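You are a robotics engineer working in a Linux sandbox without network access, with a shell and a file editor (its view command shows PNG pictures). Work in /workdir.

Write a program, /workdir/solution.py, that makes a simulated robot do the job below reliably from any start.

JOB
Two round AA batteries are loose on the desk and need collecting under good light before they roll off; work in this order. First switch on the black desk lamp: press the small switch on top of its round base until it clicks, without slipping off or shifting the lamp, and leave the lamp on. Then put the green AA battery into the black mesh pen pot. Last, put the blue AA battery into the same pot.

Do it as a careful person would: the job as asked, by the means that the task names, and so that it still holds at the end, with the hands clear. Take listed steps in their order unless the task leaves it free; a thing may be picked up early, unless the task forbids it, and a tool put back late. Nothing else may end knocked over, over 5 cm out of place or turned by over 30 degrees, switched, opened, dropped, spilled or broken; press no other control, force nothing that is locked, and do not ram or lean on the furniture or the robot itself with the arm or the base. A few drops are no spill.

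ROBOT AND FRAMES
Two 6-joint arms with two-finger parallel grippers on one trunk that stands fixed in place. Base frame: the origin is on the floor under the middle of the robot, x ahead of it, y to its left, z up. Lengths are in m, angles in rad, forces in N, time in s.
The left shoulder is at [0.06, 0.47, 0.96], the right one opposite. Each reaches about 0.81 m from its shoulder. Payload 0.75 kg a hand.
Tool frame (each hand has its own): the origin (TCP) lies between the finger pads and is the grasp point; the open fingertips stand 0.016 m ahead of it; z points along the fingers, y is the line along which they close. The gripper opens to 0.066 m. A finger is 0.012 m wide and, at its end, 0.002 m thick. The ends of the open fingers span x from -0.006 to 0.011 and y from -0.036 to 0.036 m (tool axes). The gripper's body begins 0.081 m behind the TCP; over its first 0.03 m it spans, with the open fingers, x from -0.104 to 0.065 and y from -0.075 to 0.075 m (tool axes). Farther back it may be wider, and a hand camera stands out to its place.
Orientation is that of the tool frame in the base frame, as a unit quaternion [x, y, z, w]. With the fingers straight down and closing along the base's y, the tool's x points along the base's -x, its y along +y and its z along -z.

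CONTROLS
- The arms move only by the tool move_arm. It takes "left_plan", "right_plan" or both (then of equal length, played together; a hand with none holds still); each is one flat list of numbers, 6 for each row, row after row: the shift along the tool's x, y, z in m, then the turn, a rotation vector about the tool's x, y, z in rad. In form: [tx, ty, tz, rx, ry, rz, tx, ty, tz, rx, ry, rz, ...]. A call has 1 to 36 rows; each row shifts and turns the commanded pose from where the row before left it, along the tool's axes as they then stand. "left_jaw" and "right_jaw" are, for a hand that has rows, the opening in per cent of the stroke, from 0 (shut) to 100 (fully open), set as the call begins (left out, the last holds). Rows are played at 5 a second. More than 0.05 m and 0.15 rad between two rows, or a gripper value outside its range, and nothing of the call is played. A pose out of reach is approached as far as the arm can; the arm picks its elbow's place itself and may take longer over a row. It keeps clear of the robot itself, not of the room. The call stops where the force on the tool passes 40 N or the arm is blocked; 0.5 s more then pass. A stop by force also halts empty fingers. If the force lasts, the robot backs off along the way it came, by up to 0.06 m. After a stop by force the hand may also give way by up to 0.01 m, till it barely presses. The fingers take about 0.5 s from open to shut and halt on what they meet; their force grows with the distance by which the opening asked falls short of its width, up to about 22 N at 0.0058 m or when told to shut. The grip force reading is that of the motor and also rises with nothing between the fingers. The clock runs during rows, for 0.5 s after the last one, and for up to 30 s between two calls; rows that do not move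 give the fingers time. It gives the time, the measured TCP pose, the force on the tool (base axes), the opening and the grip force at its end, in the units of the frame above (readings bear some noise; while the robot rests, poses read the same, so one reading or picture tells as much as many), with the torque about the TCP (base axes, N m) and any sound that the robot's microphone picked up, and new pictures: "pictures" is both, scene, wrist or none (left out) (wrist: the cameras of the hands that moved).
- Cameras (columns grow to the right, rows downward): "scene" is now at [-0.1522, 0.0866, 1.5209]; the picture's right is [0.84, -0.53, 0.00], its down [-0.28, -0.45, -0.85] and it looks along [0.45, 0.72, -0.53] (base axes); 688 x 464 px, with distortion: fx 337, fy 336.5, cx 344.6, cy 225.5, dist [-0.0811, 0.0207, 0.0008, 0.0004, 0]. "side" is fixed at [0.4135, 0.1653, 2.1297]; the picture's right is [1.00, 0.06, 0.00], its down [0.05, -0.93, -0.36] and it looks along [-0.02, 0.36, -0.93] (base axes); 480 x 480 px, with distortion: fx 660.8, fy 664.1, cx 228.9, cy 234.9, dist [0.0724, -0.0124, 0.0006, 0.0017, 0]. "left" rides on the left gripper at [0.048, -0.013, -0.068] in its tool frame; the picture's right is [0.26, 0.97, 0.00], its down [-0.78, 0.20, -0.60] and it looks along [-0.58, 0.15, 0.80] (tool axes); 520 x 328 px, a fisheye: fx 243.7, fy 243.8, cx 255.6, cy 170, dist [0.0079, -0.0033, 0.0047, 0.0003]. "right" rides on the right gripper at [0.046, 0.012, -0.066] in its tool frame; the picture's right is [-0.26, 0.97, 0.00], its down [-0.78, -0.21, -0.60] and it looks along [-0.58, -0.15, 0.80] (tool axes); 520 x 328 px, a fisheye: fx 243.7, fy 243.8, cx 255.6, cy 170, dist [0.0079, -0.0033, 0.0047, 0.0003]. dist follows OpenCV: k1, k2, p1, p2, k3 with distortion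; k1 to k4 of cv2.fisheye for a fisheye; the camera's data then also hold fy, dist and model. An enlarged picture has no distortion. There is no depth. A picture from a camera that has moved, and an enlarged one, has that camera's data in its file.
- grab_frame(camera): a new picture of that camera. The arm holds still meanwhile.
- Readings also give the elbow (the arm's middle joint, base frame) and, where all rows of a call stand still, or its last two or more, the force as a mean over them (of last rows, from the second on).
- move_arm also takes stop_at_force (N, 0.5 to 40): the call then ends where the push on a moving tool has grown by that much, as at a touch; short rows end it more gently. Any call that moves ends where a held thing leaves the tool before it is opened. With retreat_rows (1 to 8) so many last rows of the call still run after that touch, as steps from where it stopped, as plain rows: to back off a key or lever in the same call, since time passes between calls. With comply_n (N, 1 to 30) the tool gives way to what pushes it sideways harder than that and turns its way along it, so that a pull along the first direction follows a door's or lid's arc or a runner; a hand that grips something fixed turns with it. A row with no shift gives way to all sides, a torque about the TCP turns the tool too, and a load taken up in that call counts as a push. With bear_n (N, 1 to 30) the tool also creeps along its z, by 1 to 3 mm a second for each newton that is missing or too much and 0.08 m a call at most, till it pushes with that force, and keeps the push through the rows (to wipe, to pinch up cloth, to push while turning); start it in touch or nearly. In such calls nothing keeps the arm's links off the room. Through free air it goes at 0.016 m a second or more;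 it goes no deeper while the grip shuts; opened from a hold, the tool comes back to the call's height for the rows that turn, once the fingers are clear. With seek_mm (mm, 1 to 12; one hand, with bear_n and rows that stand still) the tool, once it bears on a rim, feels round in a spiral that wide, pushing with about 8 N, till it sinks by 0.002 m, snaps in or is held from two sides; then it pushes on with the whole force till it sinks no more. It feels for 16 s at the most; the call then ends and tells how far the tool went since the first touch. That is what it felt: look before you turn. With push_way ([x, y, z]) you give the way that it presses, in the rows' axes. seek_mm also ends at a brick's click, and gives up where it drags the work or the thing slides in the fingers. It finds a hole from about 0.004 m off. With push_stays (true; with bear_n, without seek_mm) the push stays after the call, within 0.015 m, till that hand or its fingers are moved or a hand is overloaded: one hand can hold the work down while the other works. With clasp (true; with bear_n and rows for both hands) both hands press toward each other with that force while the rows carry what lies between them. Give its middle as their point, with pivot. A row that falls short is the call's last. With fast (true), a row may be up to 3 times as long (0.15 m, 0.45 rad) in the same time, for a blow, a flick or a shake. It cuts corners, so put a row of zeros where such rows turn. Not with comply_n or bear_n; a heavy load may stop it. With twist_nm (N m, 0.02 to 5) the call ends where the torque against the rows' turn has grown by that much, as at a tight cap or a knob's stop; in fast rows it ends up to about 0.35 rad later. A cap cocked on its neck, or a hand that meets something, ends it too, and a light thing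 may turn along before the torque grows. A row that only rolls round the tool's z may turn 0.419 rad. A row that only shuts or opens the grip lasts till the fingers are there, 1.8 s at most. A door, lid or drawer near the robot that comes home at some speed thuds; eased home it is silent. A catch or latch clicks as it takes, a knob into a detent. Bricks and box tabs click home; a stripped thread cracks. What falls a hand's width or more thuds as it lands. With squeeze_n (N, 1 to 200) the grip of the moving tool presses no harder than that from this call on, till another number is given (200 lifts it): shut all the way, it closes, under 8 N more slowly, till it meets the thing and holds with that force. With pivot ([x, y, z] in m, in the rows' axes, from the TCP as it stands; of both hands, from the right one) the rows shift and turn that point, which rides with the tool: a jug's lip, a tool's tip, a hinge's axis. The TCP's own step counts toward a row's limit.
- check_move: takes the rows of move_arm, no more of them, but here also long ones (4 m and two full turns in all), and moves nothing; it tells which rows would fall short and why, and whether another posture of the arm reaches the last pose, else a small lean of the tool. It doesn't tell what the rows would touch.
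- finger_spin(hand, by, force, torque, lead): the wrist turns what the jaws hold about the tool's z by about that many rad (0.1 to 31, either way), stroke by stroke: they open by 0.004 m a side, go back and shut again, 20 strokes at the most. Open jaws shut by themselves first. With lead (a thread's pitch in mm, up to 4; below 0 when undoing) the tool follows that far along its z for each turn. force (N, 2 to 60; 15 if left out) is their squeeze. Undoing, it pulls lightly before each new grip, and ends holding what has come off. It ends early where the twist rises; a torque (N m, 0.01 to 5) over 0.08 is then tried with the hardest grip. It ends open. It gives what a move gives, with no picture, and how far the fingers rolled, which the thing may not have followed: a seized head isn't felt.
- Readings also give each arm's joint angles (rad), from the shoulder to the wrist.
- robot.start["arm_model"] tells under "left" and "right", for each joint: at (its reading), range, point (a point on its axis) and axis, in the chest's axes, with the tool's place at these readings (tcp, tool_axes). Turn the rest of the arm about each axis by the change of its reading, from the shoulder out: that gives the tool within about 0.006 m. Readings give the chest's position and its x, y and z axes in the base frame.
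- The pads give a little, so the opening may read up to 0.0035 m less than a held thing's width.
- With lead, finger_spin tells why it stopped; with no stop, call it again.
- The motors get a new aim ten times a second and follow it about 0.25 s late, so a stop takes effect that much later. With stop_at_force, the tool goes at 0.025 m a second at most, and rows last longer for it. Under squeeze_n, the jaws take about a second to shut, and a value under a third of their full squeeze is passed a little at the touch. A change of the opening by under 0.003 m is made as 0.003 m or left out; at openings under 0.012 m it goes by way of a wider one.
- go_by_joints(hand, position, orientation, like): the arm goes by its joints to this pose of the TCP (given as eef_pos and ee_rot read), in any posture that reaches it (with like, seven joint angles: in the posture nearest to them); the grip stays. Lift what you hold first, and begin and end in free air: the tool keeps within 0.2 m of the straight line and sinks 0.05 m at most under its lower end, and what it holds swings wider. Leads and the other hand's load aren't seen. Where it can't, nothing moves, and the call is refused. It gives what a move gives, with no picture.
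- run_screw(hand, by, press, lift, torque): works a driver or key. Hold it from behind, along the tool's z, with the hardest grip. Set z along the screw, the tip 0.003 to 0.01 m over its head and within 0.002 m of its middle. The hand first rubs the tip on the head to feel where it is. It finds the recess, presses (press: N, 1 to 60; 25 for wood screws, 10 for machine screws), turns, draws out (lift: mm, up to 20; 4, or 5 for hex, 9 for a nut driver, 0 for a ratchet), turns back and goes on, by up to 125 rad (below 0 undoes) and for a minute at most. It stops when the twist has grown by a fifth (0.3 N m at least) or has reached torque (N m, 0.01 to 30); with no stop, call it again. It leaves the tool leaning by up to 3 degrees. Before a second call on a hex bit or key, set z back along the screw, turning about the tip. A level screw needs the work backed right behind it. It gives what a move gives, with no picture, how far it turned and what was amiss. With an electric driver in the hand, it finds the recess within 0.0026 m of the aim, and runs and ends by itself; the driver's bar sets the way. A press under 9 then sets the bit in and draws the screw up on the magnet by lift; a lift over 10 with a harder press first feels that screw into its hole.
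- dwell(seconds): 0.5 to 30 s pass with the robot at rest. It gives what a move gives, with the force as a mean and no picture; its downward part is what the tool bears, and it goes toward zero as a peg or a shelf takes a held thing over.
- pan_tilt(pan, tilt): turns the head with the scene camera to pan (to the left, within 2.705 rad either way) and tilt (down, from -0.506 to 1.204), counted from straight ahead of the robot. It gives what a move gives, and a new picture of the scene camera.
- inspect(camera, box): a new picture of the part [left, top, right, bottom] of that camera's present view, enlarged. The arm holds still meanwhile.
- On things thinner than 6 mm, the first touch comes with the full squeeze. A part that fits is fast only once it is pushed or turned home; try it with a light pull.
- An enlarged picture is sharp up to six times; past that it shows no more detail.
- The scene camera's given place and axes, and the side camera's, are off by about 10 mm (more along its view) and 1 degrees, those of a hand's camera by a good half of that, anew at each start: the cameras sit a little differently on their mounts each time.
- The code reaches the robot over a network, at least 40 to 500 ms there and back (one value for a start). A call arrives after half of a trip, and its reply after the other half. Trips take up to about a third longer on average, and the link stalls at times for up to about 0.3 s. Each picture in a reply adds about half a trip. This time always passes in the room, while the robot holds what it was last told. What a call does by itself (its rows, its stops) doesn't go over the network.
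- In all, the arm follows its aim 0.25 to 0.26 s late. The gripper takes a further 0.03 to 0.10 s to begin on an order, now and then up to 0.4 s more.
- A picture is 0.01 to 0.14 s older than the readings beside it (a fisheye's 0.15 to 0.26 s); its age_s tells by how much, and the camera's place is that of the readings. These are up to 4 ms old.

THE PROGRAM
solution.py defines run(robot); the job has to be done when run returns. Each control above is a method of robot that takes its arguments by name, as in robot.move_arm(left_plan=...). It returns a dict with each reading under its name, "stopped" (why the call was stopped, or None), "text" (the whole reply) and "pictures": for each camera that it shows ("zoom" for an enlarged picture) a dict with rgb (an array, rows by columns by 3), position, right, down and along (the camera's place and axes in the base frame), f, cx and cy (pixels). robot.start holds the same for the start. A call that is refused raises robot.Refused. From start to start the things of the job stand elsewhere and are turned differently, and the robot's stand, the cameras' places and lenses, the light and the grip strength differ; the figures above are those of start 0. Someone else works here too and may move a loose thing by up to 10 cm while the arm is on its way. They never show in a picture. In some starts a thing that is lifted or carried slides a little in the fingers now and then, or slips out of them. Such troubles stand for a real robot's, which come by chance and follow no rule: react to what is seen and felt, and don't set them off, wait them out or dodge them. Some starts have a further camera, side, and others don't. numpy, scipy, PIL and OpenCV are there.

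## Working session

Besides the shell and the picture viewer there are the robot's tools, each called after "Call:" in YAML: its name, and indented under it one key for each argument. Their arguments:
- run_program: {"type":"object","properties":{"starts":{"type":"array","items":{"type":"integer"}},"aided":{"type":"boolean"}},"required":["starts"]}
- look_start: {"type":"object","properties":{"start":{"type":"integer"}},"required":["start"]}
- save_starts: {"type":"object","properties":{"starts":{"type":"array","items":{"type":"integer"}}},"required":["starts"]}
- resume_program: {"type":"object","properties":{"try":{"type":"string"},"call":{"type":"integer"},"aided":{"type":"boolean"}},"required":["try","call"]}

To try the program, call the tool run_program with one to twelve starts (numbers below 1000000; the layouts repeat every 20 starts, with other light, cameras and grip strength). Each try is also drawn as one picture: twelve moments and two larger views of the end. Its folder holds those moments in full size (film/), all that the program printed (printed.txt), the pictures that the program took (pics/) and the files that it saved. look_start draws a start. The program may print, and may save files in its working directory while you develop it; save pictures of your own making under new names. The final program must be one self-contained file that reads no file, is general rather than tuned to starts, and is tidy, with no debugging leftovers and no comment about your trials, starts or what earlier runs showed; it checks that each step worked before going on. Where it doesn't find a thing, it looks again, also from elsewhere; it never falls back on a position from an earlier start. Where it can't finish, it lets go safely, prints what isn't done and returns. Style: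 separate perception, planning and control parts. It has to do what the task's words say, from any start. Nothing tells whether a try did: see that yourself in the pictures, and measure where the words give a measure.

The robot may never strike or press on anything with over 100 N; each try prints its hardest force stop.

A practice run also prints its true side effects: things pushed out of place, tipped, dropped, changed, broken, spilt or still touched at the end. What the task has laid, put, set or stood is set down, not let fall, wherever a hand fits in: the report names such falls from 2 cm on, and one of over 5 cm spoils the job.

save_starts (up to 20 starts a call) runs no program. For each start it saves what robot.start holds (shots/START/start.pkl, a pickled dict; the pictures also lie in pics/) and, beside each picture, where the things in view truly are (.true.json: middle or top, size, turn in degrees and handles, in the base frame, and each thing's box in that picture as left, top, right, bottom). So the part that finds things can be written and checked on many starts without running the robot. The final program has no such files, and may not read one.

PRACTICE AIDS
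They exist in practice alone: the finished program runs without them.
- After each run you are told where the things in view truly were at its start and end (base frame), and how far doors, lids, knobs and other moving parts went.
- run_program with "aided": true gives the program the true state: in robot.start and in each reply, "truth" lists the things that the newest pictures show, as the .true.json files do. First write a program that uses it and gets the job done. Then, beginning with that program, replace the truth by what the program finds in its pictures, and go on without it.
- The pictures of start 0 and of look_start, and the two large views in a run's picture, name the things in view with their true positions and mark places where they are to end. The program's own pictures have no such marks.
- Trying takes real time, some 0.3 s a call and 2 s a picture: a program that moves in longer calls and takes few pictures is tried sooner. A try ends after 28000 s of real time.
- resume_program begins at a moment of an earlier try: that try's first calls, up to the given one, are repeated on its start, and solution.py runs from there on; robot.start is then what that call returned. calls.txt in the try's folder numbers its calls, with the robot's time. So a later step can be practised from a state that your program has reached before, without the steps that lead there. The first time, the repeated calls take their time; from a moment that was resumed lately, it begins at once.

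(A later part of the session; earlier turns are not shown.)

```bash
cd /workdir && cat src/10_view.py src/12_hand.py src/14_lamp.py
```

```text
# ------------------------------------------------------------------ perception

class View:
    """One picture with its camera."""

    def __init__(self, picture, origin=None, axes=None):
        self.rgb = np.asarray(picture["rgb"], np.float32)
        self.grey = self.rgb.mean(2)
        self.size = np.array(self.grey.shape[::-1])
        if origin is None:
            origin = picture["position"]
            axes = np.column_stack([picture["right"], picture["down"], picture["along"]])
        self.origin = np.array(origin, float)
        self.axes = Rotation.from_matrix(axes).as_matrix()
        self.focal = np.array([picture["f"], picture.get("fy", picture["f"])], float)
        self.centre = np.array([picture["cx"], picture["cy"]], float)
        self.dist = np.array(picture.get("dist", np.zeros(5)), float)
        self.fisheye = picture.get("model") == "fisheye"
        self._smooth = {}

    def project(self, points):
        """Pixels of points; those outside the lens's field land far off the picture."""
        x, y, z = np.moveaxis((points - self.origin) @ self.axes, -1, 0)
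        k = self.dist
        radius = np.maximum(np.hypot(x, y), 1e-9)
        if self.fisheye:
            angle = np.arctan2(radius, z)
            seen = angle < 1.08
            a2 = angle * angle
            scale = angle * (1 + a2 * (k[0] + a2 * (k[1] + a2 * (k[2] + a2 * k[3])))) / radius
            u, v = x * scale, y * scale
        else:
            seen = radius < 2.0 * z
            x, y = x / np.maximum(z, 1e-3), y / np.maximum(z, 1e-3)
            r2 = x * x + y * y
            scale = 1 + r2 * (k[0] + r2 * (k[1] + r2 * k[4]))
            u = x * scale + 2 * k[2] * x * y + k[3] * (r2 + 2 * x * x)
            v = y * scale + 2 * k[3] * x * y + k[2] * (r2 + 2 * y * y)
        return np.where(seen[..., None], np.stack([u, v], -1) * self.focal + self.centre, -1e4)

    def rays(self, pixels):
        pixels = np.asarray(pixels, float)
        flat = ((pixels - self.centre) / self.focal).reshape(-1, 1, 2)
        lens = cv2.fisheye if self.fisheye else cv2
        xy = lens.undistortPoints(flat, np.eye(3), self.dist).reshape(pixels.shape)
        return unit(np.concatenate([xy, np.ones_like(xy[..., :1])], -1) @ self.axes.T)

    def on_level(self, pixels, z):
        rays = self.rays(pixels)
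        return self.origin + rays * ((z - self.origin[2]) / np.minimum(rays[..., 2:], -0.02))

    def holds(self, pixels, border=2):
        return np.all((pixels > border) & (pixels < self.size - 1 - border), -1)

    def pixels_per_m(self, point):
        offset = point - self.origin
        return self.focal[0] / (np.linalg.norm(offset) if self.fisheye else offset @ self.axes[:, 2])

    def brightness(self, pixels, blur=0.7):
        blur = round(float(blur), 1)
        if blur not in self._smooth:
            self._smooth[blur] = cv2.GaussianBlur(self.grey, (0, 0), blur)
        return ndimage.map_coordinates(self._smooth[blur], [pixels[..., 1], pixels[..., 0]],
                                       order=1, mode="nearest")


# An outline is an array (3, ..., n, 3): points, directions along it, and
# directions toward the side that is expected to look lighter.

def line(start, end, lighter, count):
    share = (np.arange(count)[:, None] + 0.5) / count
    start, end, lighter = (np.asarray(v, float)[..., None, :] for v in (start, end, lighter))
    return np.stack(np.broadcast_arrays(start + share * (end - start), unit(end - start), lighter))


def arc(centre, radius, middle, half, count, lighter=1):
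    """Part of a level circle; lighter is 1 for its outside and -1 for its inside."""
    share = (2 * np.arange(count) + 1) / count - 1
    angle = np.asarray(middle)[..., None] + np.asarray(half)[..., None] * share
    out = heading(angle)
    return np.stack(np.broadcast_arrays(centre[..., None, :] + radius * out,
                                        heading(angle + np.pi / 2), lighter * out))


def flanks(view, start, end, radius, count):
    """The two edges of a dark rod as the camera sees it."""
    across = unit(np.cross(end - start, start - view.origin))
    return join(*(line(start + radius * side, end + radius * side, side, count) for side in (across, -across)))


def join(*outlines):
    return np.concatenate(outlines, -2)


def shifted(outline, shifts):
    return np.stack(np.broadcast_arrays(outline[0] + shifts[..., None, :], outline[1], outline[2]))


def trace(view, outline):
    """Pixels of an outline, and its normals in the picture toward the lighter side."""
    points, along, lighter = outline
    pixels = view.project(points)
    tangent = unit(view.project(points + 1e-4 * along) - pixels)
    normal = tangent[..., ::-1] * [1, -1]
    side = np.sum(normal * (view.project(points + 1e-4 * lighter) - pixels), -1, keepdims=True)
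    return pixels, normal * np.sign(side)


def contrast(view, outline, step):
    """How well the picture shows each outline: -1 to 1 for each of its points."""
    pixels, normal = trace(view, outline)
    light, dark = (view.brightness(pixels + s * normal, max(0.6 * step, 0.5)) for s in (step, -step))
    return np.tanh((light - dark) / (0.1 * (light + dark) + 2)) * view.holds(pixels)


def nearest_edges(view, outline, reach):
    """For each point of an outline: the best edge across it, the normal and a weight."""
    pixels, normal = trace(view, outline)
    offsets = np.arange(-reach - 1.5, reach + 1.6, 0.5)
    profile = view.brightness(pixels[:, None] + offsets[:, None] * normal[:, None])
    rise = profile[:, 4:] - profile[:, :-4]
    offsets = offsets[2:-2]
    strength = np.clip(rise / (0.15 * (profile[:, 4:] + profile[:, :-4]) + 3), 0, None)
    peak = (rise[:, 1:-1] >= rise[:, :-2]) & (rise[:, 1:-1] > rise[:, 2:])
    merit = peak * strength[:, 1:-1] * np.exp(-0.5 * (offsets[1:-1] / reach) ** 2)
    row, best = np.arange(len(pixels)), merit.argmax(1) + 1
    before, at, after = (rise[row, best + i] for i in (-1, 0, 1))
    shift = offsets[best] + np.clip(0.25 * (after - before) / np.maximum(2 * at - before - after, 1e-6), -0.5, 0.5)
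    weight = np.minimum(strength[row, best], 1) * (merit.max(1) > 0) * view.holds(pixels)
    return pixels + shift[:, None] * normal, normal, weight


def fit_outlines(views, model, start, spread, reaches):
    """Move the parameters of model(parameters, view) until its outlines lie on edges.

    spread is how far each parameter may be from start, reaches the pixels searched in
    each round. Returns the parameters and the share of points that found their edge.
    """
    start, spread = np.asarray(start, float), np.asarray(spread, float)
    x = np.zeros(len(start))

    def pixels(at):
        return np.concatenate([v.project(model(start + at * spread, v)[0]) for v in views])

    for reach in reaches:
        found = [nearest_edges(v, model(start + x * spread, v), reach) for v in views]
        edge, normal, weight = (np.concatenate(part) for part in zip(*found))
        here = pixels(x)
        miss = np.sum((edge - here) * normal, 1)
        slope = np.stack([np.sum((pixels(x + 1e-3 * e) - here) * normal, 1) / 1e-3
                          for e in np.eye(len(x))], 1)
        weight = weight * (np.abs(slope).max(1) < 1e4)
        step = np.zeros(len(x))
        for scale in np.geomspace(reach, max(0.15 * reach, 0.5), 6):
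            w = weight / (1 + ((miss - slope @ step) / scale) ** 2) ** 2
            step = np.linalg.solve(slope.T @ (w[:, None] * slope) + np.eye(len(x)), slope.T @ (w * miss) - x)
        x = x + step
    hit = (np.abs(miss - slope @ step) < 1.0) & (weight > 0.25)
    return start + x * spread, float(hit.mean())


def best_places(view, model, places, step, count=1):
    """The places, well apart, where model(places, view) fits best; each with its score."""
    score = np.concatenate([contrast(view, model(part, view), step).mean(-1)
                            for part in np.array_split(places, len(places) // 3000 + 1)])
    found = []
    for _ in range(count):
        found.append((places[score.argmax()], float(score.max())))
        score = np.where(level_distance(places, found[-1][0]) < 0.03, -1, score)
    return found


def fix_place(view, model, guess, doubt, detail, depth=0.0):
    """Place and score of a thing whose edges are detail or more apart.

    It lies within doubt of the guess on its level, and within depth along the line of sight.
    """
    scale, sight = view.pixels_per_m(guess), guess - view.origin
    step = max(detail / 2 * scale, 1.0)
    shifts = np.arange(-doubt, doubt, max(0.8 * step / scale, doubt / 50))
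    stride = 1.2 * detail / np.ptp(model(guess, view)[0][:, 0])
    layers = round(depth / np.linalg.norm(sight) / stride)
    offsets = (sight + np.column_stack(grid(shifts, shifts, [0]))) * (1 + stride * np.arange(-layers, layers + 1)[:, None, None])
    (place, _), = best_places(view, model, view.origin + offsets.reshape(-1, 3), step)
    ways = np.array([[1, 0, 0], [0, 1, 0], unit(place - view.origin)])
    x, _ = fit_outlines([view], lambda x, _: model(place + x @ ways, view), np.zeros(3),
                        [0.004, 0.004, max(depth, 0.0005)], [2 * step, 1.2 * step + 1, 2])
    place = place + x @ ways
    return place, float(contrast(view, model(place, view), step).mean())


def desk_places(view, shoulders):
    """Places on the desk that are in the picture and within an arm's reach."""
    places = np.column_stack(grid(np.arange(-0.2, 0.85, 0.005), np.arange(-1.25, 1.25, 0.005), [DESK_Z]))
    return places[within_reach(places, shoulders) & view.holds(view.project(places))]


def within_reach(places, shoulders):
    beside_deck = np.any(np.abs(places - DECK_MIDDLE)[..., :2] > DECK_HALF[:2], -1)
    return beside_deck & (np.min([level_distance(places, s) for s in shoulders.values()], 0) < REACH)


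def finger_outline(opening):
    """The fingers' edges that the hand camera sees against the desk, in the tool frame."""
    parts, inside = [], opening / 2 - 0.0003
    for side in (1, -1):
        mirror = np.array([1, side, 1])
        corner, edge = mirror * [TIP_X[1], inside + TIP_THICKNESS, TIP_Z], mirror * [*OUTER_SLOPE, -1]
        parts.append(line(corner + 0.001 * edge, corner + 0.04 * edge, [0, side, 0.3], 16))
        if opening > 0.04:
            heel, edge = mirror * [TIP_X[0], inside, TIP_Z], mirror * [*INNER_SLOPE, -1]
            parts.append(line(heel, heel + 0.03 * edge, [0, -side, 0], 12))
            parts.append(line(heel + [0.0087, 0, 0], heel + [0.001, 0, 0], [0, -side, 0], 6))
    return join(*parts)


def fit_hand_mount(pictures, origin, axes):
    """The hand camera's true place and axes in the tool frame, from pairs of opening and picture."""
    openings = {View(picture, origin, axes): opening for opening, picture in pictures}

    def model(error, view):
        outline = finger_outline(openings[view])
        outline[0] -= origin + error[:3]
        outline = outline @ turn(error[3:])
        outline[0] += origin
        return outline

    shifts = np.column_stack(grid(*[np.arange(-0.0135, 0.014, 0.0015)] * 3))
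    score = sum(contrast(view, shifted(finger_outline(opening), -shifts), 2.5).mean(-1)
                for view, opening in openings.items())
    error, share = fit_outlines(list(openings), model, [*shifts[score.argmax()], 0, 0, 0],
                                [0.004, 0.004, 0.006, 0.007, 0.007, 0.007], [5, 3, 2])
    return origin + error[:3], turn(error[3:]) @ axes, share


def fit_head_mount(views, feet):
    """The shift and turn of the head camera on its mount with which all views agree on one foot."""
    seen = [(foot - view.origin) @ view.axes for view, foot in zip(views, feet)]

    def misfit(x):
        parts = [x[:6] / [0.01, 0.01, 0.02, 0.018, 0.018, 0.018]]
        for view, offset in zip(views, seen):
            expected = ((np.array([*x[6:], DESK_Z]) - view.origin) @ view.axes - x[:3]) @ turn(x[3:6])
            parts += [(unit(expected) - unit(offset)) / 0.001,
                      [(np.linalg.norm(expected) - np.linalg.norm(offset)) / 0.01]]
        return np.concatenate(parts)

    x = least_squares(misfit, [0] * 6 + list(feet[0][:2]), x_scale=0.01, loss="soft_l1", f_scale=2).x
    return x[:3], turn(x[3:6])


def foot_outline(foot, view):
    toward = bearing(view.origin - foot)
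    return join(arc(foot, BASE_RADIUS, toward, 1.5, 20),
                arc(foot + BASE_WALL * UP, BASE_RADIUS, toward + np.pi, 1.5, 20))


def button_outline(top, view):
    toward = bearing(view.origin - top)
    return join(arc(top - BUTTON_HEIGHT * UP, BUTTON_RADIUS, toward, 1.35, 20),
                arc(top - 0.0005 * UP, BUTTON_RADIUS, toward, 1.3, 20, -1),
                arc(top, BUTTON_RADIUS, toward + np.pi, 1.3, 12, -1))


def stem_scores(view, foot, yaws):
    """How well the picture shows the lamp's stem and the top of its shade, for each yaw."""
    root, knee, mouth, top = (foot + about(2, yaws) @ part for part in (STEM_FOOT, STEM_KNEE, SHADE_MOUTH, SHADE_TOP))
    outline = join(flanks(view, root, knee, 0.007, 12), flanks(view, (mouth + 2 * top) / 3, top, 0.027, 5))
    return contrast(view, outline, 0.007 * view.pixels_per_m(foot)).mean(-1)


def find_foot(view, places):
    """The lamp's foot: a dark disc with a stem on it. None if there is none."""
    yaws = np.radians(np.arange(0, 360, 5))
    score, foot = max(((score + stem_scores(view, foot, yaws).max(), foot)
                       for foot, score in best_places(view, foot_outline, places, 1.5, count=3)), key=lambda f: f[0])
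    if DEBUG: print('foot', round(score, 2))
    return foot if score > 1.1 else None


def fit_lamp(wide, close, guess):
    """The lamp, turned as its button and its stem tell. None if the close view does not show it."""
    foot, score = fix_place(close, foot_outline, guess, 0.02, 0.005)
    yaws = np.radians(np.arange(-180, 180, 0.5))
    slack = np.column_stack(grid([-0.001, 0, 0.001], [-0.001, 0, 0.001], [0]))
    buttons = foot + about(2, yaws) @ BUTTON + slack[:, None]
    button_scores = contrast(close, button_outline(buttons, close), 1.0).mean(-1).max(0)
    scores = button_scores + stem_scores(wide, foot, yaws)
    if DEBUG: print('lamp', round(score, 2), button_scores[scores.argmax()].round(2), scores.max().round(2), scores[np.abs(wrap(yaws - yaws[scores.argmax()])) > 0.2].max().round(2))
    return Lamp(foot, yaws[scores.argmax()]) if score > 0.5 else None


def find_button(view, guess, doubt):
    """The top of the button from close by; None if it is not within doubt of the guess."""
    button, score = fix_place(view, button_outline, guess, doubt, 0.0016, 0.7 * doubt)
    if DEBUG: print('    button', ((button - guess) * 1000).round(1), round(score, 2))
    return button if score > 0.45 else None


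def is_lit(view, lamp):
    """Whether the desk under the shade has the bulb's warm light, compared with the desk on the far side."""
    patch = np.column_stack(grid(*[np.linspace(-0.07, 0.07, 15)] * 2, [0]))
    values = []
    for middle in (SHADE_MOUTH * [1, 1, 0], SHADE_MOUTH * [1, -1, 0]):
        pixels = view.project(lamp.place(middle + patch - [0.05, 0, 0]))
        column, row = pixels[view.holds(pixels)].round().astype(int).T
        red, _, blue = view.rgb[row, column].T
        values.append(np.median((red - blue) / (red + blue + 1)) if len(red) else np.nan)
    if DEBUG: print('    warmth', round(values[0] - values[1], 3))
    return bool(values[0] - values[1] > 0.06)


def rim_outline(pot, view):
    """The outer and the inner edge of the dark band round the pot's mouth."""
    top, under = pot + POT_HEIGHT * UP, pot + (POT_HEIGHT - POT_BAND) * UP
    toward = bearing(view.origin - pot)
    near = np.arccos(np.minimum(POT_RADIUS / level_distance(view.origin, pot), 0.5))
    inner = POT_RADIUS - POT_RIM
    return join(arc(under, POT_RADIUS, toward, near, 14), arc(top, POT_RADIUS, toward + np.pi, np.pi - near, 16),
                arc(top, inner, toward, near, 14, -1), arc(under, inner, toward + np.pi, np.pi - near, 16, -1))


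def pot_outline(pot, view):
    toward = bearing(view.origin - pot)
    return join(rim_outline(pot, view), flanks(view, pot, pot + POT_HEIGHT * UP, POT_RADIUS - 0.001, 10),
                arc(pot, POT_RADIUS, toward, 1.4, 16), arc(pot + POT_BAND * UP, POT_RADIUS, toward, 1.0, 8, -1))


def find_rim(view, guess, doubt):
    """The pot from just above it; None if its rim is not within doubt of the guess."""
    pot, score = fix_place(view, rim_outline, guess, doubt, 0.003, 0.7 * doubt)
    if DEBUG: print('    rim', ((pot - guess) * 1000).round(1), round(score, 2))
    return pot if score > 0.2 else None
```

```bash
cd /workdir && cat src/16_cell.py src/30_plan.py
```

```text
def colour_mask(view, colour):
    rgb = cv2.GaussianBlur(view.rgb, (0, 0), 0.6)
    own, others = rgb[..., COLOUR_CHANNELS[colour]], np.delete(rgb, COLOUR_CHANNELS[colour], 2).max(2)
    tint = (own - others) / (own + 15)
    return tint > 0.17 + np.clip(np.median(tint), -0.03, 0.08)


def colour_patches(view, colour, scale):
    """The pixels of each patch of a colour that could be a cell, at scale pixels a metre."""
    mask = colour_mask(view, colour)
    if scale > 1000:
        mask = ndimage.binary_opening(mask, np.ones((3, 3)))
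    labels = ndimage.label(ndimage.maximum_filter(mask, 2 * int(0.003 * scale) + 3))[0] * mask
    patches = [np.argwhere(labels[box] == label)[:, ::-1] + [box[1].start, box[0].start]
               for label, box in enumerate(ndimage.find_objects(labels), 1)]
    return [patch for patch in patches if 5e-5 < len(patch) / scale ** 2 < 3e-3]


def cell_surface(view, middle, axis, stations, half_angle):
    """Pixels of the side of a cell that faces the camera, at stations along its axis."""
    across = unit(np.cross(axis, view.origin - middle))
    along, angle = (v[:, None] for v in grid(stations, np.linspace(-half_angle, half_angle, 13)))
    return view.project(middle + along * axis
                        + CELL_RADIUS * (np.cos(angle) * np.cross(across, axis) + np.sin(angle) * across))


def fit_sleeve(view, patch, guess, normal, doubt):
    """Move a cell until its sleeve covers the patch; also the misfit in m.

    doubt is for its slide along and across its axis, its turn about the normal and its distance.
    """
    directions = heading(np.linspace(0, 2 * np.pi, 24, endpoint=False))[:, :2].T
    directions = directions[:, view.holds(patch[(patch @ directions).argmax(0)], border=0)]
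    extent = (patch @ directions).max(0) + MASK_SHRINKAGE
    ends = np.array([-0.5, 0.5]) * (CELL_LENGTH - CELL_CAP)
    ways = np.array([guess.axis, np.cross(normal, guess.axis), np.zeros(3), unit(guess.sleeve - view.origin)])

    def moved(x):
        return Cell.with_sleeve(guess.sleeve + x @ ways, turn(x[2] * normal) @ guess.axis)

    def misses(x):
        cell = moved(x)
        pixels = cell_surface(view, cell.sleeve, cell.axis, ends, 1.45)
        return ((pixels @ directions).max(0) - extent) / view.pixels_per_m(guess.middle)

    x = least_squares(lambda x: np.r_[misses(x) / 0.002, x / doubt], np.zeros(4), x_scale=[0.002, 0.002, 0.1, 0.002]).x
    return moved(x), float(np.sqrt(np.mean(misses(x) ** 2)))


def with_cap(view, cell):
    """The cell with its axis toward the metal cap, which is the end with more shine."""
    stations = (CELL_LENGTH - CELL_CAP) / 2 + np.linspace(0.15, 0.75, 5) * CELL_CAP
    shine = [view.brightness(cell_surface(view, cell.sleeve, end * cell.axis, stations, 1.0)) for end in (1, -1)]
    shine = [values.mean() + 2 * values.std() for values in shine]
    if DEBUG: print('    shine', np.round(shine))
    return Cell.with_sleeve(cell.sleeve, cell.axis if shine[0] > shine[1] else -cell.axis)


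def lies_on_grey(view, place):
    pixels = view.project(place + 0.036 * heading(np.linspace(0, 2 * np.pi, 40)))
    column, row = np.clip(pixels.round().astype(int), 0, view.size - 1).T
    rgb = view.rgb[row, column]
    return np.mean(np.ptp(rgb, axis=1) / (rgb.max(1) + 15) < 0.42) > 0.8


def colour_spots(view, colour, near):
    """Small patches of a colour on the level of the point near, the closest first: pixels and places."""
    spots = [(patch, view.on_level(patch, near[2])) for patch in colour_patches(view, colour, view.pixels_per_m(near))]
    spots = [(patch, points) for patch, points in spots
             if level_distance(points, points.mean(0)).max() < 0.8 * CELL_LENGTH and lies_on_grey(view, points.mean(0))]
    return sorted(spots, key=lambda spot: level_distance(spot[1].mean(0), near))


def lying_cell(view, colour, near, radius, depth=0.0001):
    """The cell of a colour that lies within radius of the point near, or None."""
    for patch, points in colour_spots(view, colour, near):
        middle = points.mean(0)
        axis = unit(np.linalg.svd(points - middle, full_matrices=False)[2][0] * [1, 1, 0])
        cell, misfit = fit_sleeve(view, patch, Cell.with_sleeve(middle, axis), UP, [0.02, 0.02, 2, depth])
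        if DEBUG: print('   ', colour, ((cell.sleeve - near) * 1000).round(1), 'misfit', round(misfit * 1000, 1))
        if level_distance(middle, near) < radius and misfit < 0.0015 + 1.8 / view.pixels_per_m(middle):
            return with_cap(view, cell)
    return None


def held_cell(view, colour, guess, closing):
    """The cell between the fingers, which may have slid across their closing line; None if unseen."""
    patches = colour_patches(view, colour, view.pixels_per_m(guess.sleeve))
    fits = [fit_sleeve(view, patch, guess, closing, [0.01, 0.003, 0.25, 0.0001]) for patch in patches]
    fits = [fit for fit in fits if np.linalg.norm(fit[0].middle - guess.middle) < 0.02]
    cell, misfit = min(fits, key=lambda fit: fit[1], default=(None, np.inf))
    if DEBUG: print('    held', round(misfit * 1000, 1))
    return cell if misfit < 0.003 else None


def shows_in_pot(view, colour, pot, heights):
    """Whether a good part of a coloured sleeve shows within the pot's wall at one of these heights."""
    disc = np.column_stack(grid(*[np.arange(-POT_RADIUS, POT_RADIUS, 0.001)] * 2, [0]))
    disc, mask, area = disc[np.linalg.norm(disc, axis=1) < POT_RADIUS - POT_RIM], colour_mask(view, colour), 0
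    for height in heights:
        pixels = view.project(pot + height * UP + disc)
        column, row = pixels[view.holds(pixels)].round().astype(int).T
        area = max(area, mask[row, column].sum() * 0.001 ** 2)
    if DEBUG: print('    in pot', colour, round(area * 1e6))
    return area > 0.15 * 2 * CELL_RADIUS * (CELL_LENGTH - CELL_CAP)


# ------------------------------------------------------------------ planning

UPPER_ARM, ELBOW_OFFSET, FOREARM, HAND_LENGTH = 0.30585, 0.196, 0.3, 0.1997
TOOL_ON_WRIST = np.array([[0.0, 0, 1], [0, 1, 0], [-1, 0, 0]])
JOINT_LOW = np.array([-2.9, -1.7, 0.78, -2.85, 0.24, -2.9])
JOINT_HIGH = np.array([2.9, 1.19, 2.8, 2.85, 2.1, 2.9])
JOINT_STIFFNESS = np.array([150.0, 265, 227, 20, 37, 10])
FOLDED = np.array([0.0, -0.65, 1.5, 0.0, 1.95, 0.0])
POINTING_DOWN = np.diag([-1.0, 1, -1])

# The gripper's body and its cameras as balls (x, y, z, radius) in the tool frame.
HAND_BALLS = np.array(
    [[x, y, -0.094, 0.021] for x in (-0.012, 0.012) for y in (-0.058, -0.03, 0, 0.03, 0.058)]
    + [[0.054, y, -0.078, 0.019] for y in (-0.013, 0.013)]
    + [[-0.088, 0, -0.118, 0.034], [-0.05, 0, -0.125, 0.03]]
    + [[0, 0, z, 0.036] for z in (-0.125, -0.15, -0.175, -0.2)])
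SHOULDER_RADIUS = 0.08
FOREARM_RADII = np.array([0.05, 0.045, 0.036, 0.028, 0.028, 0.028, 0.03, 0.032, 0.034, 0.034])


def arm_frames(shoulder, joints):
    """Elbow, wrist, TCP and tool axes for joint angles (..., 6)."""
    waist, lift, bend, roll, pitch, twist = np.moveaxis(joints, -1, 0)
    upper = about(2, waist) @ about(1, lift + ELBOW_OFFSET)
    fore = about(2, waist) @ about(1, lift + bend - np.pi / 2)
    elbow = shoulder + UPPER_ARM * upper[..., 2]
    wrist = elbow + FOREARM * fore[..., 0]
    axes = fore @ about(0, roll) @ about(1, pitch) @ about(0, twist) @ TOOL_ON_WRIST
    return elbow, wrist, wrist + HAND_LENGTH * axes[..., 2], axes


def joints_for(shoulder, tcp, axes):
    """Joint angles for tool poses. The elbow stays up and the wrist bent to one side."""
    wrist = tcp - HAND_LENGTH * axes[..., 2] - shoulder
    span = np.linalg.norm(wrist, axis=-1)
    rise = np.arcsin(wrist[..., 2] / span)
    upper, fore = (np.arccos(np.clip((a * a + span * span - b * b) / (2 * a * span), -1, 1))
                   for a, b in ((UPPER_ARM, FOREARM), (FOREARM, UPPER_ARM)))
    waist, lift, slope = bearing(wrist), np.pi / 2 - rise - upper - ELBOW_OFFSET, fore - rise
    m = np.swapaxes(about(2, waist) @ about(1, slope), -1, -2) @ axes @ TOOL_ON_WRIST.T
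    return np.stack([waist, lift, slope - lift + np.pi / 2, np.arctan2(m[..., 1, 0], -m[..., 2, 0]),
                     np.arccos(np.clip(m[..., 0, 0], -1, 1)), np.arctan2(m[..., 0, 1], m[..., 0, 2])], -1)


def joint_room(joints):
    """How far the joints are from their limits; a straight wrist counts as one."""
    return np.minimum(joints - JOINT_LOW, JOINT_HIGH - joints).min(-1)


def point_slopes(shoulder, joints, point):
    """How a point of the tool moves with each joint: an array (6, 3)."""
    _, _, tcp, axes = arm_frames(shoulder, joints + 1e-5 * np.vstack([np.zeros(6), np.eye(6)]))
    places = tcp + axes @ point
    return (places[1:] - places[0]) / 1e-5


def tool_axes(azimuth, pitch, sideways=0.0):
    """Fingers down, with the hand camera looking toward azimuth; pitch leans them that way."""
    return about(2, azimuth) @ about(1, -pitch) @ about(0, sideways) @ POINTING_DOWN


def finger_balls(opening):
    """Points along the fingers' edges and balls within them."""
    depth = np.arange(0, 0.073, 0.008)
    z, thickness = TIP_Z - depth, TIP_THICKNESS + OUTER_SLOPE[1] * depth
    xs = TIP_X[0] + INNER_SLOPE[0] * depth, TIP_X[1] + OUTER_SLOPE[0] * depth
    half = [np.column_stack([x, opening / 2 + thickness, z, 0 * z]) for x in xs]
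    half.append(np.column_stack([np.mean(xs, 0), opening / 2 + thickness / 2, z, thickness / 2]))
    half = np.concatenate(half)
    return np.concatenate([half, half * [1, -1, 1, 1]])


def rod_gap(points, start, end, radius):
    span = end - start
    share = np.clip((points - start) @ span / (span @ span), 0, 1)
    return np.linalg.norm(points - start - share[..., None] * span, axis=-1) - radius


def box_gap(*beyond):
    """Distance to a solid, from how far the points lie beyond it in each direction."""
    beyond = np.array(beyond)
    return np.linalg.norm(np.maximum(beyond, 0), axis=0) + np.minimum(beyond.max(0), 0)


def shade_gap(points, mouth, top):
    height = (points - mouth) @ unit(top - mouth)
    radius = np.linalg.norm(np.cross(points - mouth, unit(top - mouth)), axis=-1)
    return box_gap(0.85 * (radius - np.interp(height, *SHADE_PROFILE)), -height, height - SHADE_PROFILE[0][-1])


def gaps(scene, points):
    """Distances from points to each known obstacle, by name."""
    z = points[..., 2]
    found = {"desk": z - DESK_Z,
             "deck": box_gap(*np.moveaxis(np.abs(points - DECK_MIDDLE) - DECK_HALF, -1, 0))}
    if scene.lamp is not None:
        foot = scene.lamp.foot
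        found["foot"] = box_gap(level_distance(points, foot) - BASE_RADIUS, z - foot[2] - BUTTON[2])
        found["stem"] = np.min([rod_gap(points, *scene.lamp.place([a, b]), r) for a, b, r in LAMP_RODS], 0)
        found["shade"] = shade_gap(points, *scene.lamp.place([SHADE_MOUTH, SHADE_TOP]))
    if scene.pot is not None:
        wall = np.abs(level_distance(points, scene.pot) - POT_RADIUS + POT_RIM / 2) - POT_RIM / 2
        found["pot"] = box_gap(wall, z - scene.pot[2] - POT_HEIGHT)
    for colour, cell in scene.cells.items():
        found[colour] = rod_gap(points, *cell.points(2), CELL_RADIUS)
    return found


def clearances(scene, shoulder, joints, opening, held=None):
    """For each obstacle: the least gap of the fingers (with their load) and of the rest of the arm."""
    elbow, wrist, tcp, axes = arm_frames(shoulder, joints)
    front = finger_balls(opening)
    if held is not None:
        front = np.concatenate([front, np.insert(held.points(), 3, CELL_RADIUS, axis=1)])
    balls = np.concatenate([front, HAND_BALLS])
    share = np.linspace(0, 1, len(FOREARM_RADII))[:, None]
    points = np.concatenate([tcp[..., None, :] + balls[:, :3] @ np.swapaxes(axes, -1, -2),
                             elbow[..., None, :] + share * (wrist - elbow)[..., None, :]], -2)
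    radii = np.concatenate([balls[:, 3], FOREARM_RADII])
    found = {name: gap - radii for name, gap in gaps(scene, points).items()}
    found["shoulder"] = rod_gap(points[..., :len(balls), :], shoulder - 0.13 * UP, shoulder, SHOULDER_RADIUS) - balls[:, 3]
    return {name: (gap[..., :len(front)].min(-1), gap[..., len(front):].min(-1)) for name, gap in found.items()}


def clearance(scene, shoulder, joints, opening, held=None, touch=()):
    """The least gap of all; the fingers may touch the obstacles named in touch."""
    return np.min([body if name in touch else np.minimum(fingers, body) for name, (fingers, body)
                   in clearances(scene, shoulder, joints, opening, held).items()], 0)


@dataclass
class Approach:
    """A working pose of one arm. The hand comes by way of standoff and hover, both steps from that pose."""
    side: str
    tcp: np.ndarray
    axes: np.ndarray
    hover: np.ndarray
    standoff: np.ndarray
    opening: float
    merit: float


def best_approach(scene, side, shoulder, tcp, axes, hover, standoff, opening, liking, enough, **contact):
    """Of many poses, the one with the best sum of liking and clearance (counted up to enough)."""
    way = tcp[:, None] + np.stack([0 * hover, hover / 2, hover, (hover + standoff) / 2, standoff], 1)
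    joints = joints_for(shoulder, way, axes[:, None])
    room = joint_room(joints).min(1)
    usable = np.flatnonzero((room > 0) & (np.ptp(joints, axis=1).max(1) < 0.9))
    if not len(usable):
        return None
    liking = liking - 0.012 * sum(np.einsum("nij,ij->n", axes, tried) > 2.8 for tried in scene.tried)
    gap = clearance(scene, shoulder, joints[usable], opening, **contact)
    merit = (np.minimum(gap.min(1), enough) + 0.3 * np.minimum(gap[:, -1], 0.06)
             + 0.05 * np.minimum(room[usable], 0.2) + liking[usable] - (gap.min(1) < 0.002))
    best = usable[merit.argmax()]
    if gap[merit.argmax()].min() < 0.002:
        return None
    return Approach(side, tcp[best], axes[best], hover[best], standoff[best], opening, merit.max())


def best_of(approaches):
    return max(filter(None, approaches), key=lambda approach: approach.merit, default=None)


def retreat_places(shoulder, tcp):
    """A way from above the desk back over the robot's own deck: up a little, then inward."""
    lifted = tcp + 0.03 * UP
    aside = tcp[1] - shoulder[1]
    ahead = max(0.16, np.sqrt(max(0.21 ** 2 - aside ** 2, 0)))
    return [lifted, np.array([min(tcp[0], shoulder[0] + ahead), tcp[1], max(lifted[2], 1.12)])]


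def leading_point(axes):
    """Where the shut fingertips meet the button, in the tool frame: toward their lowest corner."""
    return [0.003, 0, TIP_Z] + np.clip(-axes[..., 2, :] / 0.3, -1, 1) * [0.005, TIP_THICKNESS, 0]


def plan_press(scene, shoulders):
    """Shut fingers on the button, the hand leaning so that the arm passes between stem and shade."""
    azimuth, lean, roll = map(np.radians, grid(np.arange(0, 360, 2.5), np.arange(35, 51, 2.5),
                                               [-100, -85, -70, 70, 85, 100]))
    axes = tool_axes(azimuth, lean) @ about(2, roll)
    tcp = scene.lamp.button - np.einsum("nij,nj->ni", axes, leading_point(axes))
    hover, standoff = 0.027 * UP - 0.008 * axes[..., 0], 0.06 * UP - 0.075 * heading(azimuth)
    liking = -0.01 * (lean + np.abs(roll))
    return best_of(best_approach(scene, side, shoulder, tcp, axes, hover, standoff, 0.0, liking, 0.035,
                                 touch=("desk", "foot")) for side, shoulder in shoulders.items())


def grasp_place(cell, axes, opening):
    """TCP for holding a cell off its middle, long end toward the camera, fingertips at the desk."""
    along = cell.axis * np.sign(axes[..., 0] @ cell.axis)[..., None]
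    tcp = cell.middle - GRIP_OFFSET * along - axes @ [np.mean(TIP_X), 0, TIP_Z]
    lowest = tcp[..., 2] + (axes[..., 2, :] @ finger_balls(opening)[:, :3].T).min(-1)
    desk = cell.middle[2] - CELL_RADIUS
    return tcp + axes[..., 2] * ((desk + TIP_GAP - lowest) / axes[..., 2, 2])[..., None]


def plan_grasp(scene, side, shoulder, cell):
    """A grip across the cell; leaning toward its long end makes that end hang low in the pot."""
    end, pitch, sideways = grid([0, np.pi], np.radians(np.arange(-24, 43, 6)), np.radians(np.arange(-20, 21, 5)))
    axes = tool_axes(bearing(cell.axis) + end, pitch, sideways)
    standoff = 0.125 * axes[..., 2] / axes[:, 2:, 2] + 0.02 * axes[..., 0]
    liking = -0.006 * np.abs(pitch + np.radians(18)) - 0.025 * np.abs(sideways)
    return best_of(best_approach(scene, side, shoulder, grasp_place(cell, axes, opening), axes,
                                 0.4 * standoff * UP, standoff, opening, liking + 0.45 * opening, 0.025, touch=("desk",))
                   for opening in (0.042, 0.033, 0.026))


def plan_release(scene, side, shoulder, held, keep_axes=None):
    """The cell as deep in the pot as the fingers fit."""
    facing = bearing(scene.pot - shoulder) + np.radians([-30, -15, 0, 15, 30])
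    choices = tool_axes(*grid(facing, np.radians(np.arange(10, 56, 7.5)))) if keep_axes is None else keep_axes[None]
    choice, ahead, depth = grid(np.arange(len(choices)), np.arange(-0.008, 0.025, 0.004), np.arange(-0.016, 0.041, 0.008))
    axes = choices[choice]
    tips = scene.pot + (POT_HEIGHT - depth)[:, None] * UP - ahead[:, None] * unit(axes[..., 0] * [1, 1, 0])
    tcp = tips - axes @ [np.mean(TIP_X), 0, TIP_Z]
    load = tcp[:, None] + held.points() @ np.swapaxes(axes, -1, -2)
    lowest = load[..., 2].min(1) - scene.pot[2] - POT_HEIGHT
    inside = level_distance(load, scene.pot).max(1) < POT_RADIUS - POT_RIM - CELL_RADIUS - 0.004
    hover = (0.015 - lowest)[:, None] * UP
    standoff = scene.pot + POT_HEIGHT * UP - axes @ (HAND_CAMERA + [-0.045, 0, 0.17]) - tcp
    standoff[:, 2] = np.maximum(standoff[:, 2], hover[:, 2] + 0.025)
    return best_approach(scene, side, shoulder, tcp[inside], axes[inside], hover[inside], standoff[inside],
                         RELEASE_OPENING, -0.18 * lowest[inside], 0.009, held=held)


def plan_pick(scene, shoulders, colour):
    """The best grasp, if possible by an arm that can also get the cell into the pot."""
    cell, others = scene.cells[colour], scene.without(colour)
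    grasps = list(filter(None, (plan_grasp(others, side, shoulder, cell) for side, shoulder in shoulders.items())))
    for grasp in grasps:
        release = plan_release(others, grasp.side, shoulders[grasp.side], cell.in_tool(grasp.tcp, grasp.axes))
        grasp.merit += -1 if release is None else release.merit
    return best_of(grasps)


def plan_set_down(scene, side, shoulder, held):
    """The cell lying level on the free desk between the pot and the robot."""
    distance, aside, azimuth = grid([0.12, 0.15, 0.18], np.linspace(-0.6, 0.6, 7), np.radians(np.arange(0, 360, 20)))
    places = scene.pot + distance[:, None] * heading(bearing(-scene.pot) + aside)
    axes = tool_axes(azimuth, -np.arctan(held.axis[2] / held.axis[0]))
    tcp = places + CELL_RADIUS * UP - axes @ held.middle
    tcp[:, 2] = np.maximum(tcp[:, 2], DESK_Z - (axes[:, 2] @ finger_balls(RELEASE_OPENING)[:, :3].T).min(1))
    liking = np.minimum(gaps(scene, places)["deck"], 0.12) - 0.1 * distance
    up = np.broadcast_to(UP, tcp.shape)
    return best_approach(scene, side, shoulder, tcp, axes, 0.05 * up, 0.125 * up, RELEASE_OPENING, liking, 0.04,
                         held=held, touch=("desk",))


def plan_lookout(scene, side, shoulder, place):
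    """The hand's camera looking down on a place from well above."""
    axes = tool_axes(*map(np.radians, grid(range(0, 360, 20), range(-20, 31, 10))))
    tcp = place - axes @ (HAND_CAMERA + [-0.1, 0, 0.32])
    return best_approach(scene, side, shoulder, tcp, axes, 0 * tcp, 0 * tcp, FULL_OPENING, 0.3 * tcp[:, 2], 0.08)


def subdivide(shoulder, start, end, shift, angle):
    """Joint angles from start (left out) to end, the tool moving by at most shift and angle between them."""
    _, _, tcp, axes = arm_frames(shoulder, np.linspace(start, end, 9))
    turns = Rotation.from_matrix(np.swapaxes(axes[:-1], 1, 2) @ axes[1:]).magnitude()
    count = max(8 * np.linalg.norm(np.diff(tcp, axis=0), axis=1).max() / shift, 8 * turns.max() / angle,
                np.abs(end - start).max() / (1.5 * angle))
    return np.linspace(start, end, int(count) + 2)[1:]


def path_cost(scene, shoulder, start, end, opening, held):
    """Cost and least gap of straight moves in joint space; nearness to things costs much."""
    start, end = np.broadcast_arrays(start, end)
    joints = start[:, None] + np.linspace(0, 1, 17)[1:-1, None] * (end - start)[:, None]
    each = clearances(scene, shoulder, joints, opening, held)
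    gap = np.min(list(each.values()), (0, 1))
    low = np.maximum(POT_HEIGHT + 0.02 - each["desk"][0], 0)
    length = np.linalg.norm((end - start) * [0.5, 0.4, 0.3, 0.1, 0.15, 0.06], axis=-1)
    worry = (np.maximum(0.07 - gap, 0) / 0.01) ** 2 + 2 * (low / 0.02) ** 2
    return length * (1 + worry.mean(1)), gap.min(1)


def plan_path(scene, shoulder, start, goal, opening, held=None):
    """Corners of a path in joint space that stays clear of everything known."""
    needed = min(0.025, 0.7 * clearance(scene, shoulder, np.array([start, goal]), opening, held).min())
    random = np.random.default_rng(0)

    def cost(a, b):
        value, gap = path_cost(scene, shoulder, a, b, opening, held)
        return value + 1e3 * (gap < needed)

    corners, total = [start, (2 * start + goal) / 3, (start + 2 * goal) / 3, goal], np.inf
    for spread in (1.0, 1.0, 0.6, 0.6, 0.3, 0.3, 0.15, 0.15):
        for i in (1, 2):
            tries = corners[i] + spread * random.normal(size=(40, 6)) * [0.35, 0.4, 0.4, 0.15, 0.3, 0.3]
            tries = np.vstack([corners[i], np.clip(tries, JOINT_LOW, JOINT_HIGH)])
            corners[i] = tries[(cost(corners[i - 1], tries) + cost(tries, corners[i + 1])).argmin()]
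        before, total = total, cost(np.array(corners[:-1]), np.array(corners[1:])).sum()
        if total < 1e3 and spread < 0.5 and total > 0.97 * before:
            break
    if total >= 1e3:
        raise Trouble("there is no clear way for the arm")
    return corners[1:]
```

```bash
cd /workdir && cat src/40_control.py
```

```text
# ------------------------------------------------------------------ control

# Friction and weight leave each joint this far behind its aim, moving forward and
# backward; at the shoulder that grows with each metre that the wrist is out.
LAGS = np.array([[0.002, 0.008, 0.006, 0.003, 0.004, 0.003], [-0.002, -0.009, -0.009, -0.003, -0.004, -0.003]])
LAGS_PER_REACH = np.array([[0, -0.036, 0, 0, 0, 0], [0, -0.082, 0, 0, 0, 0]])
OFFSET_DOUBT = np.diag(np.radians([1, 1, 1, 3, 3, 3]) ** 2)
BRISK, GENTLE, CREEP = 0.025, 0.010, 0.003  # m a row


class Head:
    """The head with the scene camera."""

    def __init__(self, robot):
        self.robot, self.mount, self.calibrated = robot, (np.zeros(3), np.eye(3)), False
        self.place = np.array(robot.start["pictures"]["scene"]["position"])

    def look(self, point, aside=0.0, tilt=0.78):
        pan = float(np.clip(bearing(point - self.place) + aside, -2.7, 2.7))
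        picture = self.robot.pan_tilt(pan=pan, tilt=tilt)["pictures"]["scene"]
        given = View(picture)
        return View(picture, given.origin + given.axes @ self.mount[0], given.axes @ self.mount[1])

    def zoom(self, view, point, radius):
        """An enlarged part of the present view: what lies within radius of a point."""
        half = np.clip(radius * view.pixels_per_m(point), 36, 150) * view.size / view.size[1]
        middle = np.clip(view.project(point), half, view.size - half)
        box = [int(value) for value in (*(middle - half), *(middle + half))]
        return View(self.robot.inspect(camera="scene", box=box)["pictures"]["zoom"], view.origin, view.axes)

    def calibrate(self, foot):
        """Find out from the lamp's foot, seen in each corner of the picture, how the camera sits."""
        views, feet = [], []
        for aside, tilt in ((-0.7, 0.6), (-0.8, 1.1), (0.8, 1.1), (0.7, 0.6), (0.0, 0.78)):
            view = self.look(foot, aside, tilt)
            rough, _ = fix_place(view, foot_outline, foot, 0.08, 0.005)
            place, score = fix_place(view, foot_outline, rough, 0.003, 0.005, 0.02)
            if score > 0.45:
                views.append(view)
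                feet.append(place)
        if len(views) < 3:
            raise Trouble("the head does not see the lamp from enough directions")
        self.mount, self.calibrated = fit_head_mount(views, feet), True
        if DEBUG: print('head', len(views), self.mount[0], np.degrees(Rotation.from_matrix(self.mount[1]).as_rotvec()))


class JointOffsets:
    """How far an arm's true joint angles are from its readings, as a Kalman filter."""

    def __init__(self):
        self.mean, self.doubt = np.zeros(6), OFFSET_DOUBT

    def loosen(self, share):
        self.doubt = (1 - share) * self.doubt + share * OFFSET_DOUBT

    def learn(self, slopes, sight, miss):
        """Take in that a point seen along sight lies off by miss; returns the change of the offsets."""
        noise = 0.003 ** 2 * (sight @ sight) * np.eye(3) + 0.025 ** 2 * np.outer(sight, sight)
        gain = self.doubt @ slopes @ np.linalg.inv(slopes.T @ self.doubt @ slopes + noise)
        self.mean, self.doubt = self.mean + gain @ miss, self.doubt - gain @ slopes.T @ self.doubt
        self.loosen(0.03)
        return gain @ miss


class Arm:
    """One arm with its gripper and its hand camera."""

    def __init__(self, robot, side):
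        self.robot, self.side = robot, side
        self.shoulder = np.add(robot.start["chest position"], robot.start["arm_model"][side]["point"][1])
        self.offsets = JointOffsets()
        self.read(robot.start)
        self.aim, self.bias = self.joints + self.lags(self.joints).mean(0), np.zeros(6)
        camera = View(robot.start["pictures"][side])
        self.mount = (camera.origin - self.tcp) @ self.axes, self.axes.T @ camera.axes
        self.calibrated, self.held, self.approach = False, None, None

    def read(self, reply):
        axes = Rotation.from_quat(reply[f"{self.side}_ee_rot"]).as_matrix()
        self.stand_at(joints_for(self.shoulder, np.array(reply[f"{self.side}_eef_pos"]), axes) + self.offsets.mean)
        self.opening = reply[f"{self.side}_grip_width"]
        self.heard = str(reply.get("heard", ""))
        if DEBUG: self.force = reply[f"{self.side}_force"]

    def stand_at(self, joints):
        self.joints = joints
        _, _, self.tcp, self.axes = arm_frames(self.shoulder, joints)

    def correct(self, view, seen, known):
        """Correct the arm's idea of its own pose by a point that its camera has seen off its known place."""
        slopes = point_slopes(self.shoulder, self.joints, (seen - self.tcp) @ self.axes)
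        change = self.offsets.learn(slopes, seen - view.origin, known - seen)
        self.aim = self.aim + change
        if DEBUG: before = self.tcp
        self.stand_at(self.joints + change)
        if DEBUG: print('      offsets', np.degrees(self.offsets.mean).round(1), 'tcp moved', ((self.tcp - before) * 1000).round(1))

    def play(self, aims, rest=0, **options):
        """Move the joints' aims through the given values, a row for each where that is allowed."""
        steps = [self.aim]
        for aim in aims:
            steps.extend(subdivide(self.shoulder, steps[-1], aim, 0.045, 0.14))
        _, _, tcp, axes = arm_frames(self.shoulder, np.array(steps + [steps[-1]] * rest) - self.offsets.mean)
        rows = np.hstack([np.einsum("nij,ni->nj", axes[:-1], np.diff(tcp, axis=0)),
                          Rotation.from_matrix(np.swapaxes(axes[:-1], 1, 2) @ axes[1:]).as_rotvec()])
        self.aim = steps[-1]
        for first in range(0, len(rows), 36):
            reply = self.robot.move_arm(**{f"{self.side}_plan": rows[first:first + 36].ravel().tolist()}, **options)
            self.read(reply)
            if reply["stopped"] or "out of reach" in reply["text"]:
                self.aim = self.joints
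                raise Trouble(f"the {self.side} arm was stopped: {reply['stopped'] or 'out of reach'}")

    def lags(self, joints):
        return LAGS + LAGS_PER_REACH * level_distance(arm_frames(self.shoulder, joints)[1], self.shoulder)

    def lead(self, path, lag):
        """Aims for going along a path of joint angles, each joint led by its friction."""
        aims = []
        for before, after in zip(path, path[1:]):
            wanted = self.bias + np.where(after > before, *self.lags(after))
            lag = lag + (wanted - lag) * np.minimum(np.abs(after - before) / 0.004, 1)
            aims += [after + lag] if aims else [before + lag, after + lag]
        return aims

    def follow(self, corners, pace, rest=0, free=True):
        """Go through joint angles; moves in free air refine the joints' lead."""
        path = [self.joints]
        for corner in corners:
            path.extend(subdivide(self.shoulder, path[-1], corner, pace, 0.11))
        self.play(self.lead(path, self.aim - self.joints), rest)
        if free:
            moved = np.abs(path[-1] - path[-5:][0]) > 0.005
            self.bias = np.clip(self.bias + 0.6 * moved * (path[-1] - self.joints),
                                *(self.aim - self.joints - self.lags(self.joints)))

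    def line_to(self, tcp, axes, pace):
        """Joint angles along the straight line from here to a pose."""
        shares = np.linspace(0, 1, int(np.linalg.norm(tcp - self.tcp) / pace) + 2)[:, None]
        rotvec = Rotation.from_matrix(self.axes.T @ axes).as_rotvec()
        path = joints_for(self.shoulder, self.tcp + shares * (tcp - self.tcp), self.axes @ turn(shares * rotvec))
        if np.abs(np.diff(path, axis=0)).max() > 2:
            raise Trouble(f"the {self.side} wrist cannot turn that far")
        return path

    def slide(self, tcp, axes, pace=GENTLE, rest=2, free=True):
        self.follow(self.line_to(tcp, axes, pace)[1:], 1.5 * pace, rest, free)
        if DEBUG: print('      slide', self.robot.count, ((self.tcp - tcp) * 1000).round(1), 'bias', (self.bias * 1000).round(), self.force, self.heard)

    def settle(self, tcp, axes, within=0.002):
        """Go to a place over the work; its height matters less than its place on the level."""
        for _ in range(3):
            self.slide(tcp, axes)
            if np.linalg.norm((tcp - self.tcp) * [1, 1, 0.4]) < within:
                break

    def travel(self, scene, goal):
        """Go to joint angles by a way that is clear of the things."""
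        self.bias = np.zeros(6)
        self.offsets.loosen(0.3)
        self.follow(plan_path(scene, self.shoulder, self.joints, goal, self.opening, self.held), BRISK, rest=3)
        if DEBUG: print('      travel', self.robot.count, ((self.tcp - arm_frames(self.shoulder, goal)[2]) * 1000).round(1), 'bias', (self.bias * 1000).round())

    def go_to(self, scene, approach):
        """Go to the place from which the hand first looks at its work."""
        self.withdraw()
        self.travel(scene, joints_for(self.shoulder, approach.tcp + approach.standoff, approach.axes))
        self.approach = approach

    def withdraw(self):
        """Come back from the work the way the hand went in."""
        if self.approach is not None:
            way, self.approach = self.approach, None
            rise = (way.tcp + way.hover - self.tcp)[2]
            if rise > 0:
                self.slide(self.tcp + rise * UP, self.axes, 0.6 * GENTLE)
            if (way.tcp + way.standoff - self.tcp)[2] > 0.02:
                self.slide(way.tcp + way.standoff, self.axes)

    def fold(self, scene):
        """Fold the arm out of the head's view; while the desk is unknown, straight up and back."""
        self.withdraw()
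        if np.abs(self.joints - FOLDED).max() < 0.25:
            return
        if scene.lamp is not None:
            self.travel(scene, FOLDED)
            return
        for place in retreat_places(self.shoulder, self.tcp):
            self.slide(place, self.axes, BRISK, rest=0)
        self.follow([np.r_[self.joints[0], FOLDED[1:]], FOLDED], BRISK, rest=3)

    def touch_down(self, tcp, axes, doubt):
        """Lower the fingers to within doubt of tcp, until the desk holds them back, and take the push off again."""
        for height in np.arange(doubt, -doubt - 0.001, -0.002):
            self.slide(tcp + height * UP, axes, 1.5 * CREEP, free=False)
            if height < doubt and self.tcp[2] > tcp[2] + height + 0.001:
                break
        self.play([self.joints + self.bias + self.lags(self.joints).mean(0)])
        if DEBUG: print('      eased', ((self.tcp - tcp) * 1000).round(1), self.force)

    def press(self, tcp, axes, point, force):
        """Lower the tool to tcp, press a point of it straight down and rise again; tells if that clicked."""
        path = self.line_to(tcp, axes, CREEP)
        down = self.lead(path, self.aim - self.joints)
        push = force * point_slopes(self.shoulder, path[-1], point) @ -UP / JOINT_STIFFNESS
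        self.play(down + [down[-1] + share * push for share in (0.3, 0.6, 0.85, 1, 1, 0.3)]
                  + self.lead(path[::-1], down[-1] - path[-1]))
        if DEBUG: print('      press', force, ((self.tcp - tcp) * 1000).round(1), self.force, self.heard)
        return "click" in self.heard

    def grip(self, opening, rest=4):
        self.play([], rest, **{f"{self.side}_jaw": 100 * opening / FULL_OPENING})
        if DEBUG: print('      grip', self.opening, self.force)

    def release(self):
        self.held = None
        self.grip(RELEASE_OPENING)
        self.withdraw()

    def holds_cell(self):
        return abs(self.opening - 2 * CELL_RADIUS) < 0.004

    def picture(self):
        return self.robot.grab_frame(camera=self.side)["pictures"][self.side]

    def look(self):
        return View(self.picture(), self.tcp + self.axes @ self.mount[0], self.axes @ self.mount[1])

    def calibrate(self):
        """Find out from the fingers' outlines how the camera sits on the hand."""
        if self.calibrated:
            return
        pictures = [(self.robot.start[f"{self.side}_grip_width"], self.robot.start["pictures"][self.side])]
        for opening in (FULL_OPENING, 0.0):
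            self.grip(opening)
            pictures.append((opening, self.picture()))
        origin, axes, share = fit_hand_mount(pictures, *self.mount)
        if DEBUG: print('    mount', origin, round(share, 2))
        if share > 0.3:
            self.mount, self.calibrated = (origin, axes), True
```

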